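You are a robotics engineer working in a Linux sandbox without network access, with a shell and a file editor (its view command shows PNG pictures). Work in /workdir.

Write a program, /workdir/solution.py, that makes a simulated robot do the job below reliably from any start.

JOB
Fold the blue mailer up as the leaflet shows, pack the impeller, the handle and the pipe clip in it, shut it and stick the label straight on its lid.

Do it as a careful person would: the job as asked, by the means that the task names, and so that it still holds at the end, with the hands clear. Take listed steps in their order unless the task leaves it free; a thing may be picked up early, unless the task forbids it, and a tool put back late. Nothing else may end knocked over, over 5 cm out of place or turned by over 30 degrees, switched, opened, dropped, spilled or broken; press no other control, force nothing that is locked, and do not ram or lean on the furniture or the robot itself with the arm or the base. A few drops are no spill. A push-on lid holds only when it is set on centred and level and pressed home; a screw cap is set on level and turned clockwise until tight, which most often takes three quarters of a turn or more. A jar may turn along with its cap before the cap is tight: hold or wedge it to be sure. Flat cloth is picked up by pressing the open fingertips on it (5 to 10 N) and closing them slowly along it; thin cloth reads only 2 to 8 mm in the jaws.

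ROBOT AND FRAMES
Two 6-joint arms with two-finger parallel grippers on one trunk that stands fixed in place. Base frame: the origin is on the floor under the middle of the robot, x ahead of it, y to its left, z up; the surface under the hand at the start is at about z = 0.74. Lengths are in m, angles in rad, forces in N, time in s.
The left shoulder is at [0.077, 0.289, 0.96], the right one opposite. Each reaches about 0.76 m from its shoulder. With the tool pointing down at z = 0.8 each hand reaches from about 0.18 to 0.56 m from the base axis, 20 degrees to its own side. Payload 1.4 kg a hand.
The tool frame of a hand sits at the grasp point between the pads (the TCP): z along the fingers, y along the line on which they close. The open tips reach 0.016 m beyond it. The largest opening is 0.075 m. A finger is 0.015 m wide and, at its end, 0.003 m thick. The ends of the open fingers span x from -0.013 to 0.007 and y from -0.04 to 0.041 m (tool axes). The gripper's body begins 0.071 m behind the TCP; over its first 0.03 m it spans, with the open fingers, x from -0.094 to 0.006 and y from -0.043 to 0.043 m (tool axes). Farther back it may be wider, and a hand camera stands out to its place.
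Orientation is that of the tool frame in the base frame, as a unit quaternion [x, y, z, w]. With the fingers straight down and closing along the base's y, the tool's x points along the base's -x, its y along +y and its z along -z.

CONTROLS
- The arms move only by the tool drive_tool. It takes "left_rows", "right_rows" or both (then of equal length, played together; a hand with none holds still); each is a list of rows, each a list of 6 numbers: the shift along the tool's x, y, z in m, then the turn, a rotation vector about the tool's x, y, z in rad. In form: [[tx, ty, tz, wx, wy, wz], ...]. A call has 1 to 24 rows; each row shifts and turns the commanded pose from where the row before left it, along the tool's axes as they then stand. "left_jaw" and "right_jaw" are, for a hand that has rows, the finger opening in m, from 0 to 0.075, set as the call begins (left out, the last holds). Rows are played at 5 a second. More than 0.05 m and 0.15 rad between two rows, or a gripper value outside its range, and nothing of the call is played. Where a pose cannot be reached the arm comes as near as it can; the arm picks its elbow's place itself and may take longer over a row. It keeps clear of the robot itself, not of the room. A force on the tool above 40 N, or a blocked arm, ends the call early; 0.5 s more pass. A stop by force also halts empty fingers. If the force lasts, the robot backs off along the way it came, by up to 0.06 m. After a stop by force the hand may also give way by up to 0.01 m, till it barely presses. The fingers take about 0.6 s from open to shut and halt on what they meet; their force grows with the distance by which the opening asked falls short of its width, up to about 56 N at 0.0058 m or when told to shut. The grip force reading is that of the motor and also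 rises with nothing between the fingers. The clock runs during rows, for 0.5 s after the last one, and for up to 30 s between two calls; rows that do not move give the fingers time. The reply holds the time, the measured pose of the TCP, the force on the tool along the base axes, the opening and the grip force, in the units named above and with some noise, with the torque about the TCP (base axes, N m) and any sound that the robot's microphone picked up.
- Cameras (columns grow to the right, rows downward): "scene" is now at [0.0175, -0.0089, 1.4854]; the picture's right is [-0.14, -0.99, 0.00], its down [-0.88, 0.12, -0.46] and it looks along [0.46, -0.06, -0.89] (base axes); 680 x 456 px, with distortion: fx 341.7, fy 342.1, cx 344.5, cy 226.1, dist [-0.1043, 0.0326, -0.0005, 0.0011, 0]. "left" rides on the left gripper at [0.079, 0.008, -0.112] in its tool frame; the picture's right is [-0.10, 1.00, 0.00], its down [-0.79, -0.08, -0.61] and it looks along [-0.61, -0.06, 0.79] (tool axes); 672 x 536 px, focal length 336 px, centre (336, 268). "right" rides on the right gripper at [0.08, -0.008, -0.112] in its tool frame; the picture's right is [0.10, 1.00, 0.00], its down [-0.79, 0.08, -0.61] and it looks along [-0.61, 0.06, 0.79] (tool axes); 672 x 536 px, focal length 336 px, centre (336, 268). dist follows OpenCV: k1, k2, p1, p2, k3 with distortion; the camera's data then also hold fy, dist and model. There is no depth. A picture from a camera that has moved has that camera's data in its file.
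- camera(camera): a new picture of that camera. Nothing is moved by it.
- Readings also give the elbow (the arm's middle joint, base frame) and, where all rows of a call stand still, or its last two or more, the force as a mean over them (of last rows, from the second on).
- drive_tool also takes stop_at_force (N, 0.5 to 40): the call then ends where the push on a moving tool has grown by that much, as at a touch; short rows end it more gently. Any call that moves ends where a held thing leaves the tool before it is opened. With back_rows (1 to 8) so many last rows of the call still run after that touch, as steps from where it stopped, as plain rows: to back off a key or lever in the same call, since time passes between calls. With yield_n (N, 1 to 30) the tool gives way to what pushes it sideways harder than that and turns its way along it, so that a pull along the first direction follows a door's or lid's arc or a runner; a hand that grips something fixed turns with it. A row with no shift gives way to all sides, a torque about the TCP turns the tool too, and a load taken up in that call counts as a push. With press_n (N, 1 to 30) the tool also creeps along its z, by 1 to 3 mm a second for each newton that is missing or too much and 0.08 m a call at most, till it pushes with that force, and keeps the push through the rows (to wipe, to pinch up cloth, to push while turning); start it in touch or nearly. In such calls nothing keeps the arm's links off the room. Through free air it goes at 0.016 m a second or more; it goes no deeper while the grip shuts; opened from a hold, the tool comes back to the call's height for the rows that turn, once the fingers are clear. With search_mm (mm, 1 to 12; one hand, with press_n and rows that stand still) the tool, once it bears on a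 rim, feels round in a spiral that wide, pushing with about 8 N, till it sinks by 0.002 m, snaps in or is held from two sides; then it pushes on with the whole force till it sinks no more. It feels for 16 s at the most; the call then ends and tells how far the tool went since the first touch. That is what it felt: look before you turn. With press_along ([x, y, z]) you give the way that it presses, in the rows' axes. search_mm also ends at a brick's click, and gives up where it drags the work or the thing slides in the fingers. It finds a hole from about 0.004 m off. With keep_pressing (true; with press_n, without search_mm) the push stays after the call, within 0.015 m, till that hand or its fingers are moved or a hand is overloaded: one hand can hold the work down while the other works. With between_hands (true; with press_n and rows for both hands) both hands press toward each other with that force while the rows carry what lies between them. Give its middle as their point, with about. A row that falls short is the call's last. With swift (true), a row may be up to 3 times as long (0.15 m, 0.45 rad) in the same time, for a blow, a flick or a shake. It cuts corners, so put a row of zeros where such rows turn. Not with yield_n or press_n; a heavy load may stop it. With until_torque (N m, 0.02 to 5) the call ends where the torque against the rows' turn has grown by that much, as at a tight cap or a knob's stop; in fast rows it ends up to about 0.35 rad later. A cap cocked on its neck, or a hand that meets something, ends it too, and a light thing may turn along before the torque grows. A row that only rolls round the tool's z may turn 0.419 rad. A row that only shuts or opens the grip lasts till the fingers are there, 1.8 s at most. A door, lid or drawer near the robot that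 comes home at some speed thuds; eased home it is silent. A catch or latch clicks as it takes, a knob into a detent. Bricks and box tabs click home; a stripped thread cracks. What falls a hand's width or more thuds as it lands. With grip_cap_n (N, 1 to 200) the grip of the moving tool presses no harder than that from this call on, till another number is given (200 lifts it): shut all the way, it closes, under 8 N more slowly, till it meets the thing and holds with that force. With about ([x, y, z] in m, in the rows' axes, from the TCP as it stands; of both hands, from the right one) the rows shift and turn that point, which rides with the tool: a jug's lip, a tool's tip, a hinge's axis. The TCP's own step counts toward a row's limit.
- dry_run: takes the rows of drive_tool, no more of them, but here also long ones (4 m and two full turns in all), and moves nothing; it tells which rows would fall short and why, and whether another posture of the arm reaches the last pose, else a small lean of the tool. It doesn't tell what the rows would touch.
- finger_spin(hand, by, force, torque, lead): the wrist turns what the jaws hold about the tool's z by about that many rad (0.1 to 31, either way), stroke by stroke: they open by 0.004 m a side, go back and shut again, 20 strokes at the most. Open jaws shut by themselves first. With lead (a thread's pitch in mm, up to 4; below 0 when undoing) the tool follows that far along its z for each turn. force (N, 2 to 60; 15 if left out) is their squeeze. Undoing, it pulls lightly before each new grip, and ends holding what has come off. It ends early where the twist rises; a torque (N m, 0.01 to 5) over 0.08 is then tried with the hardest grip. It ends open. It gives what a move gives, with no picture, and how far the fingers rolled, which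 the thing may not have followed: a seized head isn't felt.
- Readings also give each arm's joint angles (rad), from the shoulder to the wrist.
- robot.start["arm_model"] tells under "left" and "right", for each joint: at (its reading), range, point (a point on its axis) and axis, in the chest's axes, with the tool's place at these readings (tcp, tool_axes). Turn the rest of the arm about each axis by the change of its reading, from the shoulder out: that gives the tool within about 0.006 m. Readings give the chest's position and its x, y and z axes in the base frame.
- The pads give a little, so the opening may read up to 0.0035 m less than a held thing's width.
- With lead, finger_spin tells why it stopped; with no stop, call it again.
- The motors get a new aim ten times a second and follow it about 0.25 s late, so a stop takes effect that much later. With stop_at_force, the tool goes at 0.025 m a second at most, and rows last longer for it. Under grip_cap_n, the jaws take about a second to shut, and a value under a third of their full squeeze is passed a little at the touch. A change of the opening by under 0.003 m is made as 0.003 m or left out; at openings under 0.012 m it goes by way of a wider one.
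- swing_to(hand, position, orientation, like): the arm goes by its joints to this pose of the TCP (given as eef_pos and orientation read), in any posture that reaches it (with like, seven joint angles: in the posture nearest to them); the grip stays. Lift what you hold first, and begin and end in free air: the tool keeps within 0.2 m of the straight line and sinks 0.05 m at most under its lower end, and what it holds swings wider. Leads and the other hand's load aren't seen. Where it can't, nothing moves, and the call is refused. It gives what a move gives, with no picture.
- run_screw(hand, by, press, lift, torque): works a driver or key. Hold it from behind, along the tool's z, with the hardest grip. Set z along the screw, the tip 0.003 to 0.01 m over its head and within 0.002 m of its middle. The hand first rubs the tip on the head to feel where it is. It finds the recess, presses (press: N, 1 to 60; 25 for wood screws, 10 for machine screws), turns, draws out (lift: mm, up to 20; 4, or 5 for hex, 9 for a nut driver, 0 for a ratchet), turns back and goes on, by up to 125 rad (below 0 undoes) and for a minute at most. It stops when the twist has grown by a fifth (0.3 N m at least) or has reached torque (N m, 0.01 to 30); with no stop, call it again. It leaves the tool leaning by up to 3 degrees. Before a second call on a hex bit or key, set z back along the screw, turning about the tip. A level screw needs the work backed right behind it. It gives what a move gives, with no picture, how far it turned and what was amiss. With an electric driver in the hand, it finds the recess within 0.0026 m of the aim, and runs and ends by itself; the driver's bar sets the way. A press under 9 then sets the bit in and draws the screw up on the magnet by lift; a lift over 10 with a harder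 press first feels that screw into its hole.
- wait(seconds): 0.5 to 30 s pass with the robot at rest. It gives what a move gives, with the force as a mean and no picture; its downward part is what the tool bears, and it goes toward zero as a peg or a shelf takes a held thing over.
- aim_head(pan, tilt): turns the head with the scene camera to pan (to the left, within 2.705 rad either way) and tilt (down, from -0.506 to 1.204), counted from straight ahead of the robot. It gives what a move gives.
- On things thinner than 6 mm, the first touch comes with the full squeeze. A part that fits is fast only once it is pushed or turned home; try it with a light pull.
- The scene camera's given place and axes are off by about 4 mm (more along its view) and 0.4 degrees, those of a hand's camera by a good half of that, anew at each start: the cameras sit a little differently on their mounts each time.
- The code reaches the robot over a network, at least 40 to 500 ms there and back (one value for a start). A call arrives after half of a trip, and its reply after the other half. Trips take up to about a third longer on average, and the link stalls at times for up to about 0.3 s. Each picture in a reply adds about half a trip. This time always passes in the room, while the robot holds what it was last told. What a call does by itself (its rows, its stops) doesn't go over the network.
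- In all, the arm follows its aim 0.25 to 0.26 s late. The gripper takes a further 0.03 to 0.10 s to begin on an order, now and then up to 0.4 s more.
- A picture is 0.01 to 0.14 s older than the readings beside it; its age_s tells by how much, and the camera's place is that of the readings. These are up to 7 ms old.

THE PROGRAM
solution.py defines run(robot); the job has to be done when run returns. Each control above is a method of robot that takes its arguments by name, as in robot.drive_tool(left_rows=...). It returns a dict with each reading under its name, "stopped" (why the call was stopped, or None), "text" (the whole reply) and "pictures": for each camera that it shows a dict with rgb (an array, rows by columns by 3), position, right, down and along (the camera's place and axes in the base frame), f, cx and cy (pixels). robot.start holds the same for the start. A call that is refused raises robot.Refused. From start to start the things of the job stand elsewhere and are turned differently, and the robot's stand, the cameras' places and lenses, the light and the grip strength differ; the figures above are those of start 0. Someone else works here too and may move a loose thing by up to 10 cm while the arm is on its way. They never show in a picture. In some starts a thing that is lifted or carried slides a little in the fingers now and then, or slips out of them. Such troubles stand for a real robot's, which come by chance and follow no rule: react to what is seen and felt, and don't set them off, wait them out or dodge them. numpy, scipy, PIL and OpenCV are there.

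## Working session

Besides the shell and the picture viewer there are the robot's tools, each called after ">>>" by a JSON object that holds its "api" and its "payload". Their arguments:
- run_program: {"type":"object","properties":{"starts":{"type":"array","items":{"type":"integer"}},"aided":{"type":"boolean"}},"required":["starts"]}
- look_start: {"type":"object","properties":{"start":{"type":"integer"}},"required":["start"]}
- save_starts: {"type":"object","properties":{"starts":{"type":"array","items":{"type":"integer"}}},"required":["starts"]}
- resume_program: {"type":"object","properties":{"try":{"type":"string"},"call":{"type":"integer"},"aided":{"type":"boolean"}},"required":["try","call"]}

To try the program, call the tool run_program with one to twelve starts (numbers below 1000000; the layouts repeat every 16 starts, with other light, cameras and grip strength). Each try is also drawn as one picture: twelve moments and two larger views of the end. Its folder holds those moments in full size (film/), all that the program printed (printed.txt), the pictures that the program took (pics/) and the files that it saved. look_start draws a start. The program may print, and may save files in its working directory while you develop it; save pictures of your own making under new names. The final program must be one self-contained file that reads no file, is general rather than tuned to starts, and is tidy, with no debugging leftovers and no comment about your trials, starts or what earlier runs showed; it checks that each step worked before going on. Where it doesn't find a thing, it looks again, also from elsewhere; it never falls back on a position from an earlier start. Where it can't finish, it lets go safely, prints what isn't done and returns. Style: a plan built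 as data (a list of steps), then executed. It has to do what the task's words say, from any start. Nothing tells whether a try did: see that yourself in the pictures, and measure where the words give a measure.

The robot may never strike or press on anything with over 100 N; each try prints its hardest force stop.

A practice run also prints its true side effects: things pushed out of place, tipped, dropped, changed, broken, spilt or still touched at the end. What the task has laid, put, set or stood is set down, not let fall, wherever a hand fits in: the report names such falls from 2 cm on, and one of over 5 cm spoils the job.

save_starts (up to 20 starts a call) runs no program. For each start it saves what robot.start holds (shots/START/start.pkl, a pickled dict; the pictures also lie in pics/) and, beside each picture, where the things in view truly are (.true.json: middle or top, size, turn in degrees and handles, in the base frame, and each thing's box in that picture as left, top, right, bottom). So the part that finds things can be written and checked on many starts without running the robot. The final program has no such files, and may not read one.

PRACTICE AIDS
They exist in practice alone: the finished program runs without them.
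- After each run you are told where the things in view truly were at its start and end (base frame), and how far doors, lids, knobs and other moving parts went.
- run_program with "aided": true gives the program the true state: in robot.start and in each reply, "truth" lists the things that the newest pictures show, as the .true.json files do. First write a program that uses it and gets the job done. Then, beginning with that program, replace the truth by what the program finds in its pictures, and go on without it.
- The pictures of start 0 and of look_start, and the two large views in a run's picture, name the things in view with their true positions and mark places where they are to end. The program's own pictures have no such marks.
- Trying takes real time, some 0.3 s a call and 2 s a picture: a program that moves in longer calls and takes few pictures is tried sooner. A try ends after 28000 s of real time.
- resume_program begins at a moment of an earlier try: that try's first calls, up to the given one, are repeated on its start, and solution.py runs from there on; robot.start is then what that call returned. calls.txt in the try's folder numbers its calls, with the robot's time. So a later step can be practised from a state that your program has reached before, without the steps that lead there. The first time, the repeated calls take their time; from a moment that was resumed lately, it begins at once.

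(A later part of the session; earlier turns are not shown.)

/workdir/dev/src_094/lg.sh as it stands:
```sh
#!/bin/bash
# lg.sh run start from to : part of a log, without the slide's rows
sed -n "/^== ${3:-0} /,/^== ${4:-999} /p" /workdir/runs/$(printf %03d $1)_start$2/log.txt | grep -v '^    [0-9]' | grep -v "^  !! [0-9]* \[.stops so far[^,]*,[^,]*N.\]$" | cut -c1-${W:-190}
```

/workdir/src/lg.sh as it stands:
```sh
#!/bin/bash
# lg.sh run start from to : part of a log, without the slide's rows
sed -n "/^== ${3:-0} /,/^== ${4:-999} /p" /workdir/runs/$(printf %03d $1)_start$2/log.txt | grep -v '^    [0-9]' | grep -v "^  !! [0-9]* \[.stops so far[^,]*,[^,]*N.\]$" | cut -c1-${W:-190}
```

>>> {"api": "run_program", "payload": {"starts": [136,137,138,139,140,141,142,143,144,145,146,147], "aided": true}}

```text
start 136: the program ran to its end; ended at 1753 s after 855 calls; force stops 0; side effects: none; picture: runs/103_start136/film.png
truly, at the start (base frame, m): blue mailer middle [0.389, -0.215, 0.741], turned -65.0 degrees; impeller middle [0.295, 0.108, 0.748], turned 57.0 degrees; blue mailer inside top [0.392, -0.213, 0.743], turned -65.0 degrees; handle middle [0.472, 0.091, 0.748], turned -36.0 degrees; pipe clip middle [0.343, 0.243, 0.748], turned -4.0 degrees; label middle [0.329, -0.518, 0.815], turned -65.0 degrees; blue mailer right front ear middle [0.353, -0.352, 0.741], turned to -0.0 degrees (shut 90.0, open 0.0); blue mailer left inner wall middle [0.306, -0.036, 0.741], turned to 0.0 degrees (shut 90.0, open 0.0); blue mailer right outer wall middle [0.44, -0.326, 0.741], turned to -0.0 degrees (shut 90.0, open 0.0); blue mailer right wall top middle [0.455, -0.36, 0.741], turned to 0.0 degrees (shut 90.0, open 0.0); blue mailer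 front wall middle [0.307, -0.252, 0.741], turned to 0.0 degrees (shut 90.0, open 0.0); blue mailer left wall top middle [0.322, -0.069, 0.741], turned to 0.0 degrees (shut 90.0, open 0.0); blue mailer right inner wall middle [0.471, -0.393, 0.741], turned to 0.0 degrees (shut 90.0, open 0.0); label feeder middle [0.363, -0.502, 0.777], turned -65.0 degrees; blue mailer left outer wall middle [0.337, -0.103, 0.741], turned to -0.0 degrees (shut 90.0, open 0.0); blue mailer right back ear middle [0.515, -0.277, 0.741], turned to 0.0 degrees (shut 90.0, open 0.0)
truly, at the end (base frame, m): label middle [0.388, 0.008, 0.809], turned -65.0 degrees; label feeder middle [0.363, -0.502, 0.777], turned -64.0 degrees; blue mailer left wall top middle [0.341, 0.104, 0.81], turned to 89.3 degrees (shut 90.0, open 0.0); blue mailer left outer wall middle [0.34, 0.107, 0.776], turned to 89.6 degrees (shut 90.0, open 0.0); blue mailer left lid wing middle [0.346, 0.098, 0.782], turned to 90.6 degrees (shut 90.0, open 0.0)
truly, parts that move: blue mailer right front ear turns from 90 (shut) to 0 (open) degrees: -0 at the start, -0 to 146.1 on the way, 89.5 at the end; blue mailer left inner wall turns from 90 (shut) to 0 (open) degrees: 0 at the start, -0.2 to 109.9 on the way, 90.1 at the end; blue mailer right outer wall turns from 90 (shut) to 0 (open) degrees: -0 at the start, -0 to 90.4 on the way, 89.6 at the end; blue mailer right wall top turns from 90 (shut) to 0 (open) degrees: 0 at the start, -0.1 to 99.6 on the way, 90.6 at the end; blue mailer front wall turns from 90 (shut) to 0 (open) degrees: 0 at the start, 0 to 97.8 on the way, 89.4 at the end; blue mailer left wall top turns from 90 (shut) to 0 (open) degrees: 0 at the start, -0.2 to 96.1 on the way, 89.3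 at the end; blue mailer right inner wall turns from 90 (shut) to 0 (open) degrees: 0 at the start, 0 to 108.1 on the way, 88.7 at the end; blue mailer left outer wall turns from 90 (shut) to 0 (open) degrees: -0 at the start, -0 to 90.4 on the way, 89.6 at the end
END 53 855

start 137: the program ran to its end; ended at 2193 s after 943 calls; force stops 4, the hardest at 45 N; side effects: none; picture: runs/103_start137/film.png
truly, at the start (base frame, m): blue mailer middle [0.331, 0.04, 0.741], turned -94.0 degrees; impeller middle [0.332, 0.407, 0.748], turned 144.0 degrees; blue mailer inside top [0.335, 0.039, 0.743], turned -94.0 degrees; handle middle [0.434, 0.305, 0.748], turned 166.0 degrees; pipe clip middle [0.331, 0.327, 0.748], turned -89.0 degrees; label middle [0.4, -0.236, 0.815], turned -110.0 degrees; blue mailer right front ear middle [0.234, -0.064, 0.741], turned to -0.0 degrees (shut 90.0, open 0.0); blue mailer left inner wall middle [0.345, 0.236, 0.741], turned to 0.0 degrees (shut 90.0, open 0.0); blue mailer left wall top middle [0.343, 0.199, 0.741], turned to 0.0 degrees (shut 90.0, open 0.0); blue mailer front wall middle [0.241, 0.046, 0.741], turned to 0.0 degrees (shut 90.0, open 0.0); blue mailer right outer wall middle [0.322, -0.083, 0.741], turned to -0.0 degrees (shut 90.0, open 0.0); blue mailer left outer wall middle [0.34, 0.162, 0.741], turned to -0.0 degrees (shut 90.0, open 0.0); blue mailer right wall top middle [0.319, -0.12, 0.741], turned to 0.0 degrees (shut 90.0, open 0.0); blue mailer left front ear middle [0.25, 0.156, 0.741], turned to -0.0 degrees (shut 90.0, open 0.0); blue mailer right inner wall middle [0.317, -0.156, 0.741], turned to 0.0 degrees (shut 90.0, open 0.0); blue mailer right back ear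 middle [0.412, -0.077, 0.741], turned to 0.0 degrees (shut 90.0, open 0.0)
truly, at the end (base frame, m): label middle [0.398, 0.005, 0.809], turned -62.0 degrees; label feeder middle [0.433, -0.251, 0.777], turned -108.0 degrees; blue mailer left wall top middle [0.349, 0.097, 0.81], turned to 89.7 degrees (shut 90.0, open 0.0); blue mailer left outer wall middle [0.348, 0.1, 0.776], turned to 89.6 degrees (shut 90.0, open 0.0); blue mailer left lid wing middle [0.355, 0.09, 0.782], turned to 92.7 degrees (shut 90.0, open 0.0)
truly, parts that move: blue mailer right front ear turns from 90 (shut) to 0 (open) degrees: -0 at the start, -0 to 155.5 on the way, 89.5 at the end; blue mailer left inner wall turns from 90 (shut) to 0 (open) degrees: 0 at the start, 0 to 117.9 on the way, 89.7 at the end; blue mailer left wall top turns from 90 (shut) to 0 (open) degrees: 0 at the start, -0.1 to 92.6 on the way, 89.7 at the end; blue mailer front wall turns from 90 (shut) to 0 (open) degrees: 0 at the start, 0 to 98.7 on the way, 89.4 at the end; blue mailer right outer wall turns from 90 (shut) to 0 (open) degrees: -0 at the start, -0 to 90.4 on the way, 89.6 at the end; blue mailer left outer wall turns from 90 (shut) to 0 (open) degrees: -0 at the start, -0 to 91.2 on the way, 89.6 at the end; blue mailer right wall top turns from 90 (shut) to 0 (open) degrees: 0 at the start, 0 to 99.6 on the way, 92.7 at the end; blue mailer left front ear turns from 90 (shut) to 0 (open) degrees: -0 at the start, -0 to 146.8 on the way, 89.5 at the end
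EXC 20 @352 the tabs of the left wall didn't click ['lock_wall']
EXC 35 @533 the mailer has been moved ['pack', 'look', 'look']
EXC 48 @750 the move was cut short: stopped in row 6 (right hand): the force on the tool passed its limit at 40 N (the rea ['pin_box', 'move', 'play']
END 53 943

start 138: the program ran to its end; ended at 1733 s after 862 calls; force stops 0; side effects: none; picture: runs/103_start138/film.png
truly, at the start (base frame, m): blue mailer middle [0.331, -0.155, 0.741], turned -114.0 degrees; impeller middle [0.284, 0.184, 0.748], turned 34.0 degrees; blue mailer inside top [0.335, -0.157, 0.743], turned -114.0 degrees; handle middle [0.396, 0.206, 0.748], turned 20.0 degrees; pipe clip middle [0.441, 0.113, 0.748], turned -170.0 degrees; label middle [0.483, -0.459, 0.815], turned -53.0 degrees; blue mailer back wall middle [0.414, -0.192, 0.741], turned to -0.0 degrees (shut 90.0, open 0.0); blue mailer left front ear middle [0.294, -0.019, 0.741], turned to -0.0 degrees (shut 90.0, open 0.0); blue mailer right outer wall middle [0.282, -0.267, 0.741], turned to -0.0 degrees (shut 90.0, open 0.0); blue mailer right back ear middle [0.368, -0.292, 0.741], turned to 0.0 degrees (shut 90.0, open 0.0); blue mailer front wall middle [0.248, -0.119, 0.741], turned to 0.0 degrees (shut 90.0, open 0.0); blue mailer left wall top middle [0.396, -0.009, 0.741], turned to 0.0 degrees (shut 90.0, open 0.0); blue mailer left inner wall middle [0.41, 0.025, 0.741], turned to 0.0 degrees (shut 90.0, open 0.0); blue mailer left back ear middle [0.457, -0.091, 0.741], turned to 0.0 degrees (shut 90.0, open 0.0); blue mailer left outer wall middle [0.38, -0.043, 0.741], turned to -0.0 degrees (shut 90.0, open 0.0); blue mailer right wall top middle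 [0.266, -0.301, 0.741], turned to 0.0 degrees (shut 90.0, open 0.0)
truly, at the end (base frame, m): label middle [0.408, -0.002, 0.81], turned -60.0 degrees; label feeder middle [0.513, -0.436, 0.777], turned -53.0 degrees; blue mailer left wall top middle [0.354, 0.087, 0.81], turned to 89.1 degrees (shut 90.0, open 0.0); blue mailer left outer wall middle [0.353, 0.09, 0.776], turned to 89.6 degrees (shut 90.0, open 0.0); blue mailer left lid wing middle [0.36, 0.08, 0.783], turned to 91.8 degrees (shut 90.0, open 0.0)
truly, parts that move: blue mailer back wall turns from 90 (shut) to 0 (open) degrees: -0 at the start, -0 to 143.7 on the way, 90.9 at the end; blue mailer left front ear turns from 90 (shut) to 0 (open) degrees: -0 at the start, -0 to 144.9 on the way, 89.5 at the end; blue mailer right outer wall turns from 90 (shut) to 0 (open) degrees: -0 at the start, -0 to 90.4 on the way, 89.6 at the end; blue mailer right back ear turns from 90 (shut) to 0 (open) degrees: 0 at the start, -16.4 to 156.5 on the way, 89.5 at the end; blue mailer front wall turns from 90 (shut) to 0 (open) degrees: 0 at the start, 0 to 98.6 on the way, 89.4 at the end; blue mailer left wall top turns from 90 (shut) to 0 (open) degrees: 0 at the start, -0.1 to 92.4 on the way, 89.1 at the end; blue mailer left inner wall turns from 90 (shut) to 0 (open) degrees: 0 at the start, 0 to 111.1 on the way, 90.3 at the end; blue mailer left back ear turns from 90 (shut) to 0 (open) degrees: 0 at the start, -16.4 to 142.1 on the way, 89.8 at the end
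EXC 52 @756 the mailer has been moved ['lay_label', 'check_place']
END 53 862

start 139: the program ran to its end; ended at 1666 s after 746 calls; force stops 0; side effects: wp label is still touched; picture: runs/103_start139/film.png
truly, at the start (base frame, m): blue mailer middle [0.256, 0.042, 0.741], turned -98.0 degrees; impeller middle [0.341, 0.363, 0.748], turned -130.0 degrees; blue mailer inside top [0.26, 0.042, 0.743], turned -98.0 degrees; handle middle [0.527, 0.298, 0.748], turned 97.0 degrees; pipe clip middle [0.423, 0.427, 0.748], turned 170.0 degrees; label middle [0.232, -0.3, 0.815], turned -119.0 degrees; label feeder middle [0.264, -0.319, 0.777], turned -119.0 degrees; blue mailer right lid wing middle [0.419, -0.084, 0.741], turned to 0.0 degrees (shut 90.0, open 0.0); blue mailer right inner wall middle [0.228, -0.152, 0.741], turned to 0.0 degrees (shut 90.0, open 0.0); blue mailer right back ear middle [0.329, -0.079, 0.741], turned to 0.0 degrees (shut 90.0, open 0.0); blue mailer right wall top middle [0.234, -0.116, 0.741], turned to 0.0 degrees (shut 90.0, open 0.0); blue mailer right outer wall middle [0.239, -0.079, 0.741], turned to -0.0 degrees (shut 90.0, open 0.0); blue mailer lid middle [0.434, 0.017, 0.741], turned to -0.0 degrees (shut 90.0, open 0.0); blue mailer tuck flap middle [0.518, 0.006, 0.741], turned to -0.0 degrees (shut 90.0, open 0.0); blue mailer back wall middle [0.346, 0.03, 0.741], turned to -0.0 degrees (shut 90.0, open 0.0); blue mailer left inner wall middle [0.283, 0.237, 0.741], turned to 0.0 degrees (shut 90.0, open 0.0)
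truly, at the end (base frame, m): label middle [0.319, -0.42, 1.003], turned 159.0 degrees; label feeder middle [0.264, -0.319, 0.777], turned -119.0 degrees; blue mailer left wall top middle [0.338, 0.094, 0.81], turned to 76.9 degrees (shut 90.0, open 0.0); blue mailer left outer wall middle [0.337, 0.097, 0.776], turned to 89.7 degrees (shut 90.0, open 0.0); blue mailer left lid wing middle [0.343, 0.088, 0.783], turned to 90.0 degrees (shut 90.0, open 0.0); blue mailer left inner wall middle [0.34, 0.091, 0.778], turned to 102.3 degrees (shut 90.0, open 0.0)
truly, parts that move: blue mailer right lid wing turns from 90 (shut) to 0 (open) degrees: 0 at the start, 0 to 155.6 on the way, 92.4 at the end; blue mailer right inner wall turns from 90 (shut) to 0 (open) degrees: 0 at the start, 0 to 110 on the way, 88.7 at the end; blue mailer right back ear turns from 90 (shut) to 0 (open) degrees: 0 at the start, -7.1 to 153.1 on the way, 89.6 at the end; blue mailer right wall top turns from 90 (shut) to 0 (open) degrees: 0 at the start, -0.1 to 99.7 on the way, 90.7 at the end; blue mailer right outer wall turns from 90 (shut) to 0 (open) degrees: -0 at the start, -0 to 90.4 on the way, 89.6 at the end; blue mailer lid turns from 90 (shut) to 0 (open) degrees: -0 at the start, -4.7 to 91.3 on the way, 90.8 at the end; blue mailer tuck flap turns from 90 (shut) to 0 (open) degrees: -0 at the start, -0 to 128.6 on the way, 88.9 at the end; blue mailer back wall turns from 90 (shut) to 0 (open) degrees: -0 at the start, -0 to 139.6 on the way, 91.1 at the end
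EXC 52 @701 the mailer has been moved ['lay_label', 'check_place']
EXC 52 @715 the mailer has been moved ['lay_label', 'check_place']
EXC 52 @729 the mailer has been moved ['lay_label', 'check_place']
EXC 52 @743 the mailer has been moved ['lay_label', 'check_place']
END 52 746

start 140: the program ran to its end; ended at 1602 s after 762 calls; force stops 1, the hardest at 40 N; side effects: none; picture: runs/103_start140/film.png
truly, at the start (base frame, m): blue mailer middle [0.272, 0.047, 0.741], turned -117.0 degrees; impeller middle [0.475, 0.272, 0.748], turned 91.0 degrees; blue mailer inside top [0.276, 0.045, 0.743], turned -117.0 degrees; handle middle [0.223, 0.278, 0.748], turned -165.0 degrees; pipe clip middle [0.334, 0.328, 0.748], turned -176.0 degrees; label middle [0.42, -0.373, 0.815], turned -98.0 degrees; blue mailer right outer wall middle [0.217, -0.062, 0.741], turned to -0.0 degrees (shut 90.0, open 0.0); blue mailer right back ear middle [0.302, -0.091, 0.741], turned to 0.0 degrees (shut 90.0, open 0.0); blue mailer right wall top middle [0.2, -0.096, 0.741], turned to 0.0 degrees (shut 90.0, open 0.0); blue mailer back wall middle [0.353, 0.006, 0.741], turned to -0.0 degrees (shut 90.0, open 0.0); blue mailer left inner wall middle [0.361, 0.223, 0.741], turned to 0.0 degrees (shut 90.0, open 0.0); blue mailer left front ear middle [0.242, 0.186, 0.741], turned to -0.0 degrees (shut 90.0, open 0.0); blue mailer left wall top middle [0.344, 0.19, 0.741], turned to 0.0 degrees (shut 90.0, open 0.0); blue mailer right inner wall middle [0.184, -0.128, 0.741], turned to 0.0 degrees (shut 90.0, open 0.0); blue mailer front wall middle [0.192, 0.088, 0.741], turned to 0.0 degrees (shut 90.0, open 0.0); blue mailer left outer wall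 middle [0.328, 0.157, 0.741], turned to -0.0 degrees (shut 90.0, open 0.0)
truly, at the end (base frame, m): blue mailer middle [0.432, 0.065, 0.741], turned -87.0 degrees; impeller middle [0.441, 0.409, 0.748], turned 10.0 degrees; blue mailer inside top [0.436, 0.065, 0.743], turned -87.0 degrees; handle middle [0.548, 0.407, 0.748], turned 99.0 degrees; pipe clip middle [0.339, 0.412, 0.748], turned -171.0 degrees; label middle [0.42, -0.373, 0.815], turned -98.0 degrees; label feeder middle [0.457, -0.379, 0.777], turned -98.0 degrees; blue mailer left inner wall middle [0.424, 0.254, 0.772], turned to -0.3 degrees (shut 90.0, open 0.0); blue mailer left lid wing middle [0.503, 0.17, 0.863], turned to 10.6 degrees (shut 90.0, open 0.0); blue mailer left front ear middle [0.367, 0.165, 0.778], turned to 42.7 degrees (shut 90.0, open 0.0); blue mailer left wall top middle [0.425, 0.223, 0.751], turned to 28.4 degrees (shut 90.0, open 0.0); blue mailer left outer wall middle [0.427, 0.187, 0.745], turned to 6.4 degrees (shut 90.0, open 0.0); blue mailer left back ear middle [0.468, 0.162, 0.778], turned to 65.5 degrees (shut 90.0, open 0.0); blue mailer tuck flap middle [0.526, 0.069, 0.946], turned to 1.2 degrees (shut 90.0, open 0.0)
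truly, parts that move: blue mailer right outer wall turns from 90 (shut) to 0 (open) degrees: -0 at the start, -0.1 to 2.6 on the way, 0.1 at the end; blue mailer right back ear turns from 90 (shut) to 0 (open) degrees: 0 at the start, -12.3 to 0.1 on the way, -0.5 at the end; blue mailer right wall top turns from 90 (shut) to 0 (open) degrees: 0 at the start, -0.1 to 10.8 on the way, 1.1 at the end; blue mailer back wall turns from 90 (shut) to 0 (open) degrees: -0 at the start, -0 to 142.2 on the way, 78.7 at the end; blue mailer left inner wall turns from 90 (shut) to 0 (open) degrees: 0 at the start, -1.1 to 8.5 on the way, -0.3 at the end; blue mailer left front ear turns from 90 (shut) to 0 (open) degrees: -0 at the start, -0 to 149.5 on the way, 42.7 at the end; blue mailer left wall top turns from 90 (shut) to 0 (open) degrees: 0 at the start, -0.4 to 41.5 on the way, 28.4 at the end; blue mailer right inner wall turns from 90 (shut) to 0 (open) degrees: 0 at the start, 0 to 1.3 on the way, 1.2 at the end
EXC 20 @413 the tabs of the left wall didn't click ['lock_wall']
EXC 20 @519 the tabs of the left wall didn't click ['lock_wall']
EXC 20 @626 the tabs of the left wall didn't click ['lock_wall']
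EXC 20 @753 the tabs of the left wall didn't click ['lock_wall']
END 20 762

start 141: the program ran to its end; ended at 1934 s after 955 calls; force stops 4, the hardest at 41 N; side effects: none; picture: runs/103_start141/film.png
truly, at the start (base frame, m): blue mailer middle [0.436, -0.102, 0.741], turned -61.0 degrees; impeller middle [0.325, 0.299, 0.748], turned 6.0 degrees; blue mailer inside top [0.44, -0.1, 0.743], turned -61.0 degrees; handle middle [0.377, 0.19, 0.748], turned 14.0 degrees; pipe clip middle [0.589, 0.167, 0.748], turned -139.0 degrees; label middle [0.536, -0.405, 0.815], turned -83.0 degrees; blue mailer left inner wall middle [0.341, 0.07, 0.741], turned to 0.0 degrees (shut 90.0, open 0.0); blue mailer left wall top middle [0.358, 0.038, 0.741], turned to 0.0 degrees (shut 90.0, open 0.0); blue mailer left outer wall middle [0.377, 0.005, 0.741], turned to -0.0 degrees (shut 90.0, open 0.0); blue mailer left back ear middle [0.461, 0.038, 0.741], turned to 0.0 degrees (shut 90.0, open 0.0); blue mailer left lid wing middle [0.543, 0.075, 0.741], turned to 0.0 degrees (shut 90.0, open 0.0); blue mailer left front ear middle [0.305, -0.049, 0.741], turned to -0.0 degrees (shut 90.0, open 0.0); label feeder middle [0.573, -0.4, 0.777], turned -83.0 degrees; blue mailer back wall middle [0.515, -0.058, 0.741], turned to -0.0 degrees (shut 90.0, open 0.0); blue mailer right front ear middle [0.412, -0.241, 0.741], turned to -0.0 degrees (shut 90.0, open 0.0); blue mailer lid middle [0.593, -0.014, 0.741], turned to -0.0 degrees (shut 90.0, open 0.0)
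truly, at the end (base frame, m): label middle [0.394, -0.013, 0.809], turned -65.0 degrees; label feeder middle [0.573, -0.4, 0.777], turned -83.0 degrees; blue mailer left wall top middle [0.347, 0.084, 0.81], turned to 82.2 degrees (shut 90.0, open 0.0); blue mailer left outer wall middle [0.346, 0.087, 0.776], turned to 89.6 degrees (shut 90.0, open 0.0); blue mailer left lid wing middle [0.352, 0.078, 0.782], turned to 89.2 degrees (shut 90.0, open 0.0); blue mailer left inner wall middle [0.349, 0.081, 0.777], turned to 97.1 degrees (shut 90.0, open 0.0)
truly, parts that move: blue mailer left inner wall turns from 90 (shut) to 0 (open) degrees: 0 at the start, 0 to 115.5 on the way, 97.1 at the end; blue mailer left wall top turns from 90 (shut) to 0 (open) degrees: 0 at the start, -0.1 to 85.7 on the way, 82.2 at the end; blue mailer left outer wall turns from 90 (shut) to 0 (open) degrees: -0 at the start, -0 to 90.5 on the way, 89.6 at the end; blue mailer left back ear turns from 90 (shut) to 0 (open) degrees: 0 at the start, -9.4 to 140.9 on the way, 90 at the end; blue mailer left lid wing turns from 90 (shut) to 0 (open) degrees: 0 at the start, 0 to 151 on the way, 89.2 at the end; blue mailer left front ear turns from 90 (shut) to 0 (open) degrees: -0 at the start, -0 to 144.6 on the way, 89.5 at the end; blue mailer back wall turns from 90 (shut) to 0 (open) degrees: -0 at the start, -0 to 140.7 on the way, 91 at the end; blue mailer right front ear turns from 90 (shut) to 0 (open) degrees: -0 at the start, -0 to 157.1 on the way, 89.7 at the end
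EXC 3 @61 the fingers have missed the pipe clip ['clear_away', 'shelve', 'pick_up']
EXC 20 @423 the tabs of the left wall didn't click ['lock_wall']
END 53 955

start 142: the program ran to its end; ended at 1559 s after 788 calls; force stops 0; side effects: none; picture: runs/103_start142/film.png
truly, at the start (base frame, m): blue mailer middle [0.254, -0.045, 0.741], turned -88.0 degrees; impeller middle [0.456, 0.253, 0.748], turned 74.0 degrees; blue mailer inside top [0.258, -0.045, 0.743], turned -88.0 degrees; handle middle [0.56, 0.297, 0.748], turned -159.0 degrees; pipe clip middle [0.363, 0.233, 0.748], turned -2.0 degrees; label middle [0.432, -0.377, 0.815], turned -82.0 degrees; blue mailer back wall middle [0.345, -0.042, 0.741], turned to -0.0 degrees (shut 90.0, open 0.0); blue mailer right back ear middle [0.346, -0.152, 0.741], turned to 0.0 degrees (shut 90.0, open 0.0); blue mailer left inner wall middle [0.248, 0.151, 0.741], turned to 0.0 degrees (shut 90.0, open 0.0); blue mailer right outer wall middle [0.258, -0.167, 0.741], turned to -0.0 degrees (shut 90.0, open 0.0); blue mailer left wall top middle [0.249, 0.115, 0.741], turned to 0.0 degrees (shut 90.0, open 0.0); blue mailer left back ear middle [0.34, 0.068, 0.741], turned to 0.0 degrees (shut 90.0, open 0.0); blue mailer lid middle [0.433, -0.04, 0.741], turned to -0.0 degrees (shut 90.0, open 0.0); blue mailer right lid wing middle [0.436, -0.142, 0.741], turned to 0.0 degrees (shut 90.0, open 0.0); blue mailer left outer wall middle [0.25, 0.077, 0.741], turned to -0.0 degrees (shut 90.0, open 0.0); blue mailer right wall top middle [0.259, -0.205, 0.741], turned to 0.0 degrees (shut 90.0, open 0.0)
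truly, at the end (base frame, m): label middle [0.379, 0.015, 0.809], turned -58.0 degrees; label feeder middle [0.469, -0.371, 0.777], turned -82.0 degrees; blue mailer left wall top middle [0.324, 0.103, 0.809], turned to 91.5 degrees (shut 90.0, open 0.0); blue mailer left outer wall middle [0.322, 0.105, 0.776], turned to 89.6 degrees (shut 90.0, open 0.0); blue mailer left lid wing middle [0.33, 0.097, 0.782], turned to 89.1 degrees (shut 90.0, open 0.0)
truly, parts that move: blue mailer back wall turns from 90 (shut) to 0 (open) degrees: -0 at the start, -0 to 145 on the way, 91 at the end; blue mailer right back ear turns from 90 (shut) to 0 (open) degrees: 0 at the start, -19.9 to 148 on the way, 89.8 at the end; blue mailer left inner wall turns from 90 (shut) to 0 (open) degrees: 0 at the start, 0 to 110.1 on the way, 87.9 at the end; blue mailer right outer wall turns from 90 (shut) to 0 (open) degrees: -0 at the start, -0 to 90.4 on the way, 89.6 at the end; blue mailer left wall top turns from 90 (shut) to 0 (open) degrees: 0 at the start, -0.1 to 93.3 on the way, 91.5 at the end; blue mailer left back ear turns from 90 (shut) to 0 (open) degrees: 0 at the start, -19.9 to 139.7 on the way, 89.5 at the end; blue mailer lid turns from 90 (shut) to 0 (open) degrees: -0 at the start, -3 to 91.5 on the way, 91.4 at the end; blue mailer right lid wing turns from 90 (shut) to 0 (open) degrees: 0 at the start, 0 to 153.4 on the way, 89.8 at the end
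END 53 788

start 143: the program ran to its end; ended at 1982 s after 955 calls; force stops 0; side effects: none; picture: runs/103_start143/film.png
truly, at the start (base frame, m): blue mailer middle [0.582, -0.053, 0.741], turned 98.0 degrees; impeller middle [0.429, 0.315, 0.748], turned 42.0 degrees; blue mailer inside top [0.578, -0.053, 0.743], turned 98.0 degrees; handle middle [0.537, 0.282, 0.748], turned -20.0 degrees; pipe clip middle [0.353, 0.228, 0.748], turned -85.0 degrees; label middle [0.389, -0.295, 0.815], turned -82.0 degrees; blue mailer tuck flap middle [0.32, -0.091, 0.741], turned to -0.0 degrees (shut 90.0, open 0.0); blue mailer lid middle [0.404, -0.079, 0.741], turned to -0.0 degrees (shut 90.0, open 0.0); blue mailer left lid wing middle [0.419, -0.18, 0.741], turned to 0.0 degrees (shut 90.0, open 0.0); blue mailer right lid wing middle [0.389, 0.022, 0.741], turned to 0.0 degrees (shut 90.0, open 0.0); blue mailer back wall middle [0.492, -0.066, 0.741], turned to -0.0 degrees (shut 90.0, open 0.0); label feeder middle [0.426, -0.289, 0.777], turned -82.0 degrees; blue mailer left back ear middle [0.509, -0.175, 0.741], turned to 0.0 degrees (shut 90.0, open 0.0); blue mailer right back ear middle [0.477, 0.043, 0.741], turned to 0.0 degrees (shut 90.0, open 0.0); blue mailer left outer wall middle [0.599, -0.174, 0.741], turned to -0.0 degrees (shut 90.0, open 0.0); blue mailer right outer wall middle [0.564, 0.068, 0.741], turned to -0.0 degrees (shut 90.0, open 0.0)
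truly, at the end (base frame, m): label middle [0.389, -0.295, 0.815], turned -82.0 degrees; label feeder middle [0.426, -0.289, 0.777], turned -82.0 degrees; blue mailer left wall top middle [0.338, 0.085, 0.809], turned to 92.8 degrees (shut 90.0, open 0.0); blue mailer left outer wall middle [0.336, 0.088, 0.776], turned to 89.6 degrees (shut 90.0, open 0.0); blue mailer left lid wing middle [0.342, 0.077, 0.782], turned to 92.0 degrees (shut 90.0, open 0.0)
truly, parts that move: blue mailer tuck flap turns from 90 (shut) to 0 (open) degrees: -0 at the start, -0 to 133.4 on the way, 88.5 at the end; blue mailer lid turns from 90 (shut) to 0 (open) degrees: -0 at the start, -5.9 to 91.3 on the way, 91.1 at the end; blue mailer left lid wing turns from 90 (shut) to 0 (open) degrees: 0 at the start, 0 to 155 on the way, 92 at the end; blue mailer right lid wing turns from 90 (shut) to 0 (open) degrees: 0 at the start, 0 to 158.4 on the way, 94.2 at the end; blue mailer back wall turns from 90 (shut) to 0 (open) degrees: -0 at the start, -0 to 150.2 on the way, 91.1 at the end; blue mailer left back ear turns from 90 (shut) to 0 (open) degrees: 0 at the start, -36 to 137.7 on the way, 89.9 at the end; blue mailer right back ear turns from 90 (shut) to 0 (open) degrees: 0 at the start, -36 to 160.2 on the way, 90 at the end; blue mailer left outer wall turns from 90 (shut) to 0 (open) degrees: -0 at the start, -0 to 90.5 on the way, 89.6 at the end
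EXC 5 @214 the right hand can't reach [0.49, -0.013, 0.9] ['lay_out', 'shove', 'stroke']
EXC 51 @854 the label has stayed on its feeder ['take_label']
EXC 51 @886 the label has stayed on its feeder ['take_label']
EXC 51 @918 the label has stayed on its feeder ['take_label']
EXC 51 @950 the label has stayed on its feeder ['take_label']
END 51 955

start 144: the program ran to its end; ended at 1551 s after 794 calls; force stops 0; side effects: none; picture: runs/103_start144/film.png
truly, at the start (base frame, m): blue mailer middle [0.395, -0.12, 0.741], turned -68.0 degrees; impeller middle [0.401, 0.254, 0.748], turned -122.0 degrees; blue mailer inside top [0.399, -0.118, 0.743], turned -68.0 degrees; handle middle [0.273, 0.15, 0.748], turned -152.0 degrees; pipe clip middle [0.431, 0.106, 0.748], turned 1.0 degrees; label middle [0.517, -0.489, 0.815], turned -67.0 degrees; blue mailer right front ear middle [0.354, -0.256, 0.741], turned to -0.0 degrees (shut 90.0, open 0.0); blue mailer left inner wall middle [0.321, 0.062, 0.741], turned to 0.0 degrees (shut 90.0, open 0.0); blue mailer left wall top middle [0.335, 0.028, 0.741], turned to 0.0 degrees (shut 90.0, open 0.0); blue mailer right outer wall middle [0.441, -0.233, 0.741], turned to -0.0 degrees (shut 90.0, open 0.0); blue mailer right wall top middle [0.455, -0.268, 0.741], turned to 0.0 degrees (shut 90.0, open 0.0); blue mailer front wall middle [0.312, -0.154, 0.741], turned to 0.0 degrees (shut 90.0, open 0.0); blue mailer left outer wall middle [0.349, -0.006, 0.741], turned to -0.0 degrees (shut 90.0, open 0.0); blue mailer right inner wall middle [0.469, -0.302, 0.741], turned to 0.0 degrees (shut 90.0, open 0.0); blue mailer left back ear middle [0.436, 0.016, 0.741], turned to 0.0 degrees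 (shut 90.0, open 0.0); blue mailer left front ear middle [0.271, -0.052, 0.741], turned to -0.0 degrees (shut 90.0, open 0.0)
truly, at the end (base frame, m): label middle [0.387, 0.005, 0.81], turned -64.0 degrees; label feeder middle [0.551, -0.474, 0.777], turned -67.0 degrees; blue mailer left wall top middle [0.339, 0.099, 0.809], turned to 91.4 degrees (shut 90.0, open 0.0); blue mailer left outer wall middle [0.337, 0.102, 0.776], turned to 89.6 degrees (shut 90.0, open 0.0); blue mailer left lid wing middle [0.344, 0.092, 0.783], turned to 90.4 degrees (shut 90.0, open 0.0)
truly, parts that move: blue mailer right front ear turns from 90 (shut) to 0 (open) degrees: -0 at the start, -0 to 144.3 on the way, 89.5 at the end; blue mailer left inner wall turns from 90 (shut) to 0 (open) degrees: 0 at the start, 0 to 109.7 on the way, 88 at the end; blue mailer left wall top turns from 90 (shut) to 0 (open) degrees: 0 at the start, 0 to 94.8 on the way, 91.4 at the end; blue mailer right outer wall turns from 90 (shut) to 0 (open) degrees: -0 at the start, -0 to 90.4 on the way, 89.6 at the end; blue mailer right wall top turns from 90 (shut) to 0 (open) degrees: 0 at the start, -0.1 to 99.8 on the way, 91.2 at the end; blue mailer front wall turns from 90 (shut) to 0 (open) degrees: 0 at the start, 0 to 95.7 on the way, 89.4 at the end; blue mailer left outer wall turns from 90 (shut) to 0 (open) degrees: -0 at the start, -0 to 90.4 on the way, 89.6 at the end; blue mailer right inner wall turns from 90 (shut) to 0 (open) degrees: 0 at the start, 0 to 106.6 on the way, 88.2 at the end
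END 53 794

start 145: the program ran to its end; ended at 1735 s after 799 calls; force stops 0; side effects: none; picture: runs/103_start145/film.png
truly, at the start (base frame, m): blue mailer middle [0.305, -0.021, 0.741], turned -112.0 degrees; impeller middle [0.258, 0.278, 0.748], turned -168.0 degrees; blue mailer inside top [0.309, -0.023, 0.743], turned -112.0 degrees; handle middle [0.361, 0.253, 0.748], turned 154.0 degrees; pipe clip middle [0.545, 0.149, 0.748], turned -111.0 degrees; label middle [0.518, -0.318, 0.815], turned -99.0 degrees; blue mailer right outer wall middle [0.259, -0.135, 0.741], turned to -0.0 degrees (shut 90.0, open 0.0); blue mailer right back ear middle [0.346, -0.157, 0.741], turned to 0.0 degrees (shut 90.0, open 0.0); blue mailer right wall top middle [0.245, -0.169, 0.741], turned to 0.0 degrees (shut 90.0, open 0.0); blue mailer back wall middle [0.389, -0.056, 0.741], turned to -0.0 degrees (shut 90.0, open 0.0); blue mailer left front ear middle [0.265, 0.114, 0.741], turned to -0.0 degrees (shut 90.0, open 0.0); blue mailer right inner wall middle [0.231, -0.203, 0.741], turned to 0.0 degrees (shut 90.0, open 0.0); blue mailer right front ear middle [0.181, -0.089, 0.741], turned to -0.0 degrees (shut 90.0, open 0.0); blue mailer left wall top middle [0.366, 0.127, 0.741], turned to 0.0 degrees (shut 90.0, open 0.0); blue mailer left inner wall middle [0.38, 0.161, 0.741], turned to 0.0 degrees (shut 90.0, open 0.0); blue mailer left outer wall middle [0.352, 0.092, 0.741], turned to -0.0 degrees (shut 90.0, open 0.0)
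truly, at the end (base frame, m): label middle [0.373, -0.005, 0.81], turned -62.0 degrees; blue mailer left wall top middle [0.322, 0.088, 0.81], turned to 90.0 degrees (shut 90.0, open 0.0); label feeder middle [0.555, -0.324, 0.777], turned -99.0 degrees; blue mailer left outer wall middle [0.32, 0.091, 0.776], turned to 89.6 degrees (shut 90.0, open 0.0); blue mailer left lid wing middle [0.327, 0.082, 0.783], turned to 90.4 degrees (shut 90.0, open 0.0)
truly, parts that move: blue mailer right outer wall turns from 90 (shut) to 0 (open) degrees: -0 at the start, -0 to 90.4 on the way, 89.6 at the end; blue mailer right back ear turns from 90 (shut) to 0 (open) degrees: 0 at the start, -16.2 to 151 on the way, 90 at the end; blue mailer right wall top turns from 90 (shut) to 0 (open) degrees: 0 at the start, -0.1 to 99.9 on the way, 90.7 at the end; blue mailer back wall turns from 90 (shut) to 0 (open) degrees: -0 at the start, -0 to 143.5 on the way, 90.9 at the end; blue mailer left front ear turns from 90 (shut) to 0 (open) degrees: -0 at the start, -0 to 147.3 on the way, 89.5 at the end; blue mailer right inner wall turns from 90 (shut) to 0 (open) degrees: 0 at the start, 0 to 107.4 on the way, 88.7 at the end; blue mailer right front ear turns from 90 (shut) to 0 (open) degrees: -0 at the start, -0 to 145.7 on the way, 89.5 at the end; blue mailer left wall top turns from 90 (shut) to 0 (open) degrees: 0 at the start, -0.1 to 93.3 on the way, 90 at the end
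END 53 799

start 146: the program ran to its end; ended at 1529 s after 771 calls; force stops 0; side effects: wp label is still touched; picture: runs/103_start146/film.png
truly, at the start (base frame, m): blue mailer middle [0.491, -0.005, 0.741], turned -152.0 degrees; impeller middle [0.389, 0.212, 0.748], turned 159.0 degrees; blue mailer inside top [0.493, -0.008, 0.743], turned -152.0 degrees; handle middle [0.272, 0.103, 0.748], turned 155.0 degrees; pipe clip middle [0.468, 0.339, 0.748], turned -101.0 degrees; label middle [0.272, -0.371, 0.815], turned -97.0 degrees; label feeder middle [0.31, -0.376, 0.777], turned -97.0 degrees; blue mailer right front ear middle [0.352, 0.022, 0.741], turned to -0.0 degrees (shut 90.0, open 0.0); blue mailer front wall middle [0.449, 0.075, 0.741], turned to 0.0 degrees (shut 90.0, open 0.0); blue mailer right outer wall middle [0.383, -0.062, 0.741], turned to -0.0 degrees (shut 90.0, open 0.0); blue mailer right wall top middle [0.35, -0.08, 0.741], turned to 0.0 degrees (shut 90.0, open 0.0); blue mailer left front ear middle [0.547, 0.126, 0.741], turned to -0.0 degrees (shut 90.0, open 0.0); blue mailer right inner wall middle [0.318, -0.097, 0.741], turned to 0.0 degrees (shut 90.0, open 0.0); blue mailer right lid wing middle [0.486, -0.211, 0.741], turned to 0.0 degrees (shut 90.0, open 0.0); blue mailer right back ear middle [0.436, -0.135, 0.741], turned to 0.0 degrees (shut 90.0, open 0.0); blue mailer left outer wall middle [0.6, 0.053, 0.741], turned to -0.0 degrees (shut 90.0, open 0.0)
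truly, at the end (base frame, m): label middle [0.297, -0.419, 0.995], turned 160.0 degrees; label feeder middle [0.31, -0.376, 0.777], turned -98.0 degrees; blue mailer left wall top middle [0.329, 0.091, 0.81], turned to 86.5 degrees (shut 90.0, open 0.0); blue mailer left outer wall middle [0.328, 0.094, 0.776], turned to 89.6 degrees (shut 90.0, open 0.0); blue mailer left lid wing middle [0.335, 0.084, 0.783], turned to 92.6 degrees (shut 90.0, open 0.0)
truly, parts that move: blue mailer right front ear turns from 90 (shut) to 0 (open) degrees: -0 at the start, -0 to 150.1 on the way, 89.5 at the end; blue mailer front wall turns from 90 (shut) to 0 (open) degrees: 0 at the start, 0 to 97.2 on the way, 89.3 at the end; blue mailer right outer wall turns from 90 (shut) to 0 (open) degrees: -0 at the start, -0 to 90.4 on the way, 89.6 at the end; blue mailer right wall top turns from 90 (shut) to 0 (open) degrees: 0 at the start, -0.1 to 99.6 on the way, 91.2 at the end; blue mailer left front ear turns from 90 (shut) to 0 (open) degrees: -0 at the start, -0 to 145.9 on the way, 89.5 at the end; blue mailer right inner wall turns from 90 (shut) to 0 (open) degrees: 0 at the start, 0 to 106.1 on the way, 88.2 at the end; blue mailer right lid wing turns from 90 (shut) to 0 (open) degrees: 0 at the start, 0 to 157.8 on the way, 92.8 at the end; blue mailer right back ear turns from 90 (shut) to 0 (open) degrees: 0 at the start, -20.3 to 159 on the way, 90 at the end
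EXC 52 @729 the mailer has been moved ['lay_label', 'check_place']
EXC 52 @742 the mailer has been moved ['lay_label', 'check_place']
EXC 52 @755 the mailer has been moved ['lay_label', 'check_place']
EXC 52 @768 the mailer has been moved ['lay_label', 'check_place']
END 52 771

start 147: the program ran to its end; ended at 2124 s after 930 calls; force stops 0; side effects: none; picture: runs/103_start147/film.png
truly, at the start (base frame, m): blue mailer middle [0.396, -0.176, 0.741], turned -97.0 degrees; impeller middle [0.326, 0.134, 0.748], turned 138.0 degrees; blue mailer inside top [0.399, -0.176, 0.743], turned -97.0 degrees; handle middle [0.576, 0.087, 0.748], turned 37.0 degrees; pipe clip middle [0.463, 0.238, 0.748], turned 154.0 degrees; label middle [0.588, -0.528, 0.815], turned -54.0 degrees; blue mailer front wall middle [0.306, -0.164, 0.741], turned to 0.0 degrees (shut 90.0, open 0.0); blue mailer right front ear middle [0.293, -0.274, 0.741], turned to -0.0 degrees (shut 90.0, open 0.0); blue mailer right outer wall middle [0.38, -0.297, 0.741], turned to -0.0 degrees (shut 90.0, open 0.0); blue mailer right wall top middle [0.375, -0.334, 0.741], turned to 0.0 degrees (shut 90.0, open 0.0); blue mailer back wall middle [0.485, -0.187, 0.741], turned to -0.0 degrees (shut 90.0, open 0.0); blue mailer right inner wall middle [0.371, -0.371, 0.741], turned to 0.0 degrees (shut 90.0, open 0.0); blue mailer right back ear middle [0.47, -0.296, 0.741], turned to 0.0 degrees (shut 90.0, open 0.0); blue mailer left front ear middle [0.321, -0.055, 0.741], turned to -0.0 degrees (shut 90.0, open 0.0); blue mailer left outer wall middle [0.411, -0.054, 0.741], turned to -0.0 degrees (shut 90.0, open 0.0); blue mailer left back ear middle [0.498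, -0.078, 0.741], turned to 0.0 degrees (shut 90.0, open 0.0)
truly, at the end (base frame, m): label middle [0.398, 0.009, 0.809], turned -65.0 degrees; blue mailer left wall top middle [0.354, 0.101, 0.81], turned to 88.1 degrees (shut 90.0, open 0.0); blue mailer left outer wall middle [0.352, 0.104, 0.776], turned to 89.6 degrees (shut 90.0, open 0.0); label feeder middle [0.618, -0.506, 0.777], turned -54.0 degrees; blue mailer left lid wing middle [0.359, 0.094, 0.782], turned to 90.7 degrees (shut 90.0, open 0.0)
truly, parts that move: blue mailer front wall turns from 90 (shut) to 0 (open) degrees: 0 at the start, 0 to 97.1 on the way, 89.4 at the end; blue mailer right front ear turns from 90 (shut) to 0 (open) degrees: -0 at the start, -0 to 147 on the way, 89.5 at the end; blue mailer right outer wall turns from 90 (shut) to 0 (open) degrees: -0 at the start, -0 to 90.4 on the way, 89.6 at the end; blue mailer right wall top turns from 90 (shut) to 0 (open) degrees: 0 at the start, -0.1 to 99.5 on the way, 90.3 at the end; blue mailer back wall turns from 90 (shut) to 0 (open) degrees: -0 at the start, -0 to 143.2 on the way, 90.9 at the end; blue mailer right inner wall turns from 90 (shut) to 0 (open) degrees: 0 at the start, 0 to 106.8 on the way, 89.1 at the end; blue mailer right back ear turns from 90 (shut) to 0 (open) degrees: 0 at the start, -14.6 to 158.1 on the way, 90 at the end; blue mailer left front ear turns from 90 (shut) to 0 (open) degrees: -0 at the start, -0 to 145.3 on the way, 89.5 at the end
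EXC 51 @787 the label has stayed on its feeder ['take_label']
EXC 51 @819 the label has stayed on its feeder ['take_label']
END 53 930
```

```bash
cd /workdir/src; W=200 ./lg.sh 103 139 51 | head -40; echo; W=200 ./lg.sh 103 146 52 | head -14;  echo; W=200 ./lg.sh 103 138 52 53| head -24
```

```text
== 51 take_label @677 t=1511
back #680 box(378,19,29) e(-2,-2,-1) 
pinch 1.1 corner 1 rise 60 45 z [ 7.1 -7.1  0. ] x [-7.1 -7.1 -0. ] #681 
  label 0.99 [-6.2 -3.4  6.4] [-1.1  1.  -1.2] #683 box(379,19,28) e(-3,-2,0) 
  label 1.00 [ 1.5  1.5 -0. ] [ 0.1 -0.1 -0.3] #686 
peel [-1.  -2.   3.7] L[-285. -220.   93.] yaw-57 t2 z[0.814, 0.853] f[0.264, -0.319, 0.777] #691 r:[-267.4 -170.7   99.8] F[ 2  3 -2] j0.0/54 
peel [-3.4 -7.6 10.3] L[-290. -225.  106.] yaw-52 t27 z[0.815, 0.877] f[0.264, -0.319, 0.777] #692 r:[-276.9 -177.7  124.5] F[ 1  1 -1] j0.0/53 
peel [-2.7 -4.8  5.7] L[-298. -221.  114.] yaw-55 t49 z[0.815, 0.894] f[0.264, -0.319, 0.777] #693 r:[-280.1 -179.1  143.5] F[-2 -1  0] j0.0/54 
peel [-1.5 -1.7  1.3] L[-305. -213.  140.] yaw-63 t66 z[0.837, 0.922] f[0.264, -0.319, 0.777] #694 r:[-279.4 -178.7  172.2] F[-3 -2 -1] j0.0/54 
  label 0.21 [-13.6  -3.1  -5.4] [ 0.1  1.4 -0.9] #695 
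== 52 lay_label @695 t=1545
  check 40 25 19 52 0.99 #697 box(379,19,28) e(23,28,26) 
  check 85 0 -73 0 1.00 #701 box(379,19,28) e(-64,58,0) 
EXC 52 @701 the mailer has been moved ['lay_label', 'check_place']
Trouble in laying the label on the lid: the mailer has been moved.
stock front89/? back90/? lid92/? tuck86/? lo89/89.7 lt89/76.9 li89/102.3 lfe89/89.5 lbe90/? lw90/90.0 ro90/? rt90/? ri90/? rfe89/? rbe89/? rw93/? #708 box(379,19,28) e(-2,-3,0) 
== 51 take_label @708 t=1576
== 52 lay_label @708 t=1576
  check 29 25 17 43 0.96 #711 box(379,19,28) e(13,21,25) 
  check 85 0 -73 0 1.00 #715 box(379,19,28) e(-63,57,0) 
EXC 52 @715 the mailer has been moved ['lay_label', 'check_place']
Trouble in laying the label on the lid: the mailer has been moved.
stock front89/? back90/? lid93/? tuck85/? lo89/89.7 lt89/76.9 li89/102.3 lfe89/89.5 lbe90/? lw90/90.0 ro90/? rt90/? ri90/? rfe89/? rbe89/? rw93/? #722 box(379,19,28) e(-2,-2,0) 
== 51 take_label @722 t=1610
== 52 lay_label @722 t=1610
  check 39 20 24 50 0.98 #725 box(379,19,28) e(24,27,21) 
  check 85 0 -71 0 1.00 #729 box(379,19,28) e(-62,58,0) 
EXC 52 @729 the mailer has been moved ['lay_label', 'check_place']
Trouble in laying the label on the lid: the mailer has been moved.
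stock front89/? back90/? lid96/? tuck84/? lo89/89.7 lt89/76.9 li89/102.3 lfe89/89.5 lbe90/? lw90/90.0 ro90/? rt90/? ri90/? rfe89/? rbe89/? rw93/? #736 box(379,19,28) e(-2,-2,0) 
== 51 take_label @736 t=1643
== 52 lay_label @736 t=1643
  check 39 20 20 44 0.98 #739 box(379,19,28) e(24,26,21) 
  check 85 0 -69 0 1.00 #743 box(379,19,28) e(-62,58,0) 
EXC 52 @743 the mailer has been moved ['lay_label', 'check_place']
Trouble in laying the label on the lid: the mailer has been moved.
Not done: laying the label on the lid; pressing the label down.
END 52 746

== 52 lay_label @723 t=1425
  check 7 0 145 142 0.92 #725 box(369,16,28) e(2,-3,0) 
  check 68 22 9 82 0.96 #729 box(369,16,28) e(-29,57,23) 
EXC 52 @729 the mailer has been moved ['lay_label', 'check_place']
Trouble in laying the label on the lid: the mailer has been moved.
stock front89/? back89/? lid93/? tuck84/? lo89/89.6 lt89/86.5 li89/92.9 lfe89/? lbe89/? lw93/92.6 ro89/? rt89/? ri90/? rfe89/? rbe89/? rw95/? #736 box(369,16,28) e(8,-0,0) 
== 51 take_label @736 t=1453
== 52 lay_label @736 t=1453
  check 8 11 142 143 0.91 #738 box(369,16,28) e(2,-4,-11) 
  check 34 22 14 90 0.93 #742 box(369,16,28) e(1,32,23) 
EXC 52 @742 the mailer has been moved ['lay_label', 'check_place']
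Trouble in laying the label on the lid: the mailer has been moved.
stock front89/? back89/? lid99/? tuck82/? lo89/89.6 lt89/86.5 li89/92.9 lfe89/? lbe89/? lw93/92.6 ro89/? rt89/? ri90/? rfe89/? rbe89/? rw95/? #749 box(369,16,28) e(6,3,0) 
== 51 take_label @749 t=1482

== 52 lay_label @754 t=1520
  check 57 12 46 128 0.96 #756 box(353,55,36) e(-7,9,3) 
EXC 52 @756 the mailer has been moved ['lay_label', 'check_place']
Trouble in laying the label on the lid: the mailer has been moved.
stock front89/? back90/91.1 lid93/91.1 tuck84/? lo89/89.6 lt89/89.7 li89/? lfe89/? lbe90/? lw92/91.8 ro90/? rt90/? ri90/? rfe89/? rbe89/? rw95/? #762 box(353,55,36) e(-3,5,2) 
stroke left 0 [ 42. 116.  50.] [ 2.5 -4.3 -8.7] to [366.6  35.5] 30 #762 
  end [-0.2 -0.2 -0.6] #770 
shoved #774 box(370,26,29) e(-1,5,1) 
stroke left 9 [ 0.   0.  69.5] [ 2.6  0.  -9.7] to [395.  20.] 30 #774 
  end [-1.   0.4  0.2] #781 
shoved #785 box(397,14,31) e(-1,5,0) 
== 51 take_label @785 t=1589
== 52 lay_label @785 t=1589
  check 5 2 90 80 0.95 #787 box(397,14,31) e(-2,10,2) lid=89 tuck=90
  check 6 1 140 123 0.93 #791 box(397,13,30) e(-4,11,2) 
  miss 0.98 [7.5 1.8 0.6] -0.3 [-0.4 27.2 -0.4] L[ 16. -16.  91.] yaw-2 t27 z[0.81, 0.853] f[0.513, -0.436, 0.777] #794 box(397,13,30) e(-1,6,1) 
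  miss 1.00 [ 0.7 -0.3  1.9] 0.1 [-0.3 28.8 -0. ] L[ 10. -19.  93.] yaw-2 t28 z[0.811, 0.856] f[0.513, -0.436, 0.777] #798 
low #800 
hold #806 l:[28.   6.6 70.2] F[-1  1 16] j0.0/46 lid=91 tuck=88
out L[  2. -18.  73.] yaw0 t7 z[0.809, 0.816] f[0.513, -0.436, 0.777] #808 r:[-71.3  22.4 118.5] F[ 3  0 -4] j12.0/0 l:[27.9  6.6 70.1] F[ 0  1 17] j0.0/46 
== 53 press_label @815 t=1643
```

```bash
cd /workdir/src; cat sh.py; ./sh.py 103:139 2 1 697p 701p; cp /tmp/m.png /tmp/m1.png; ./sh.py 103:146 2 1 725p 729p; python3 -c "
import cv2,numpy as np
a=cv2.imread('/tmp/m1.png');b=cv2.imread('/tmp/m.png');cv2.imwrite('/tmp/m.png',np.vstack([a,b]))"
```

```text
#!/usr/bin/env python3
"sh.py run[:start] cols scale n...: montage of looks with the model's outline as it was before (red) and after (green) a refit"
import sys,glob,pickle,cv2,numpy as np
sys.path.insert(0,'/workdir'); import solution as S
r,_,st=sys.argv[1].partition(':')
d=glob.glob(f'/workdir/runs/{int(r):03d}_start{st or "*"}')[0]; cols=int(sys.argv[2]); sc=float(sys.argv[3]); ims=[]
for n in sys.argv[4:]:
    plain=n.endswith('p'); n=int(n.rstrip('p')); c,pic,st,fresh=pickle.load(open(f'{d}/look{n:03d}.pkl','rb')); k=S.restore(st).mailer
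    v=S.View(c,pic); k.prepare(v); im=cv2.resize(np.asarray(pic['rgb'])[:,:,::-1],None,fx=sc,fy=sc,interpolation=cv2.INTER_AREA if sc<1 else cv2.INTER_CUBIC)
    if not plain:
        for p in k.outline(v)[2]: cv2.circle(im,tuple(map(int,(p+0.5)*sc)),0,(0,0,255),-1)
        k.update(v)
        for p in k.outline(v)[2]: cv2.circle(im,tuple(map(int,(p+0.5)*sc)),1,(0,255,0),-1)
    if c!='scene': im=im[::-1,::-1].copy()
    cv2.putText(im,f'{n} {c}',(3,14),0,0.5,(0,255,255),1); ims.append(im)
H=max(i.shape[0] for i in ims);W=max(i.shape[1] for i in ims)
g=np.zeros((H*((len(ims)+cols-1)//cols),W*cols,3),np.uint8)
for k,i in enumerate(ims): g[k//cols*H:k//cols*H+i.shape[0],k%cols*W:k%cols*W+i.shape[1]]=i
cv2.imwrite('/tmp/m.png',g)
```

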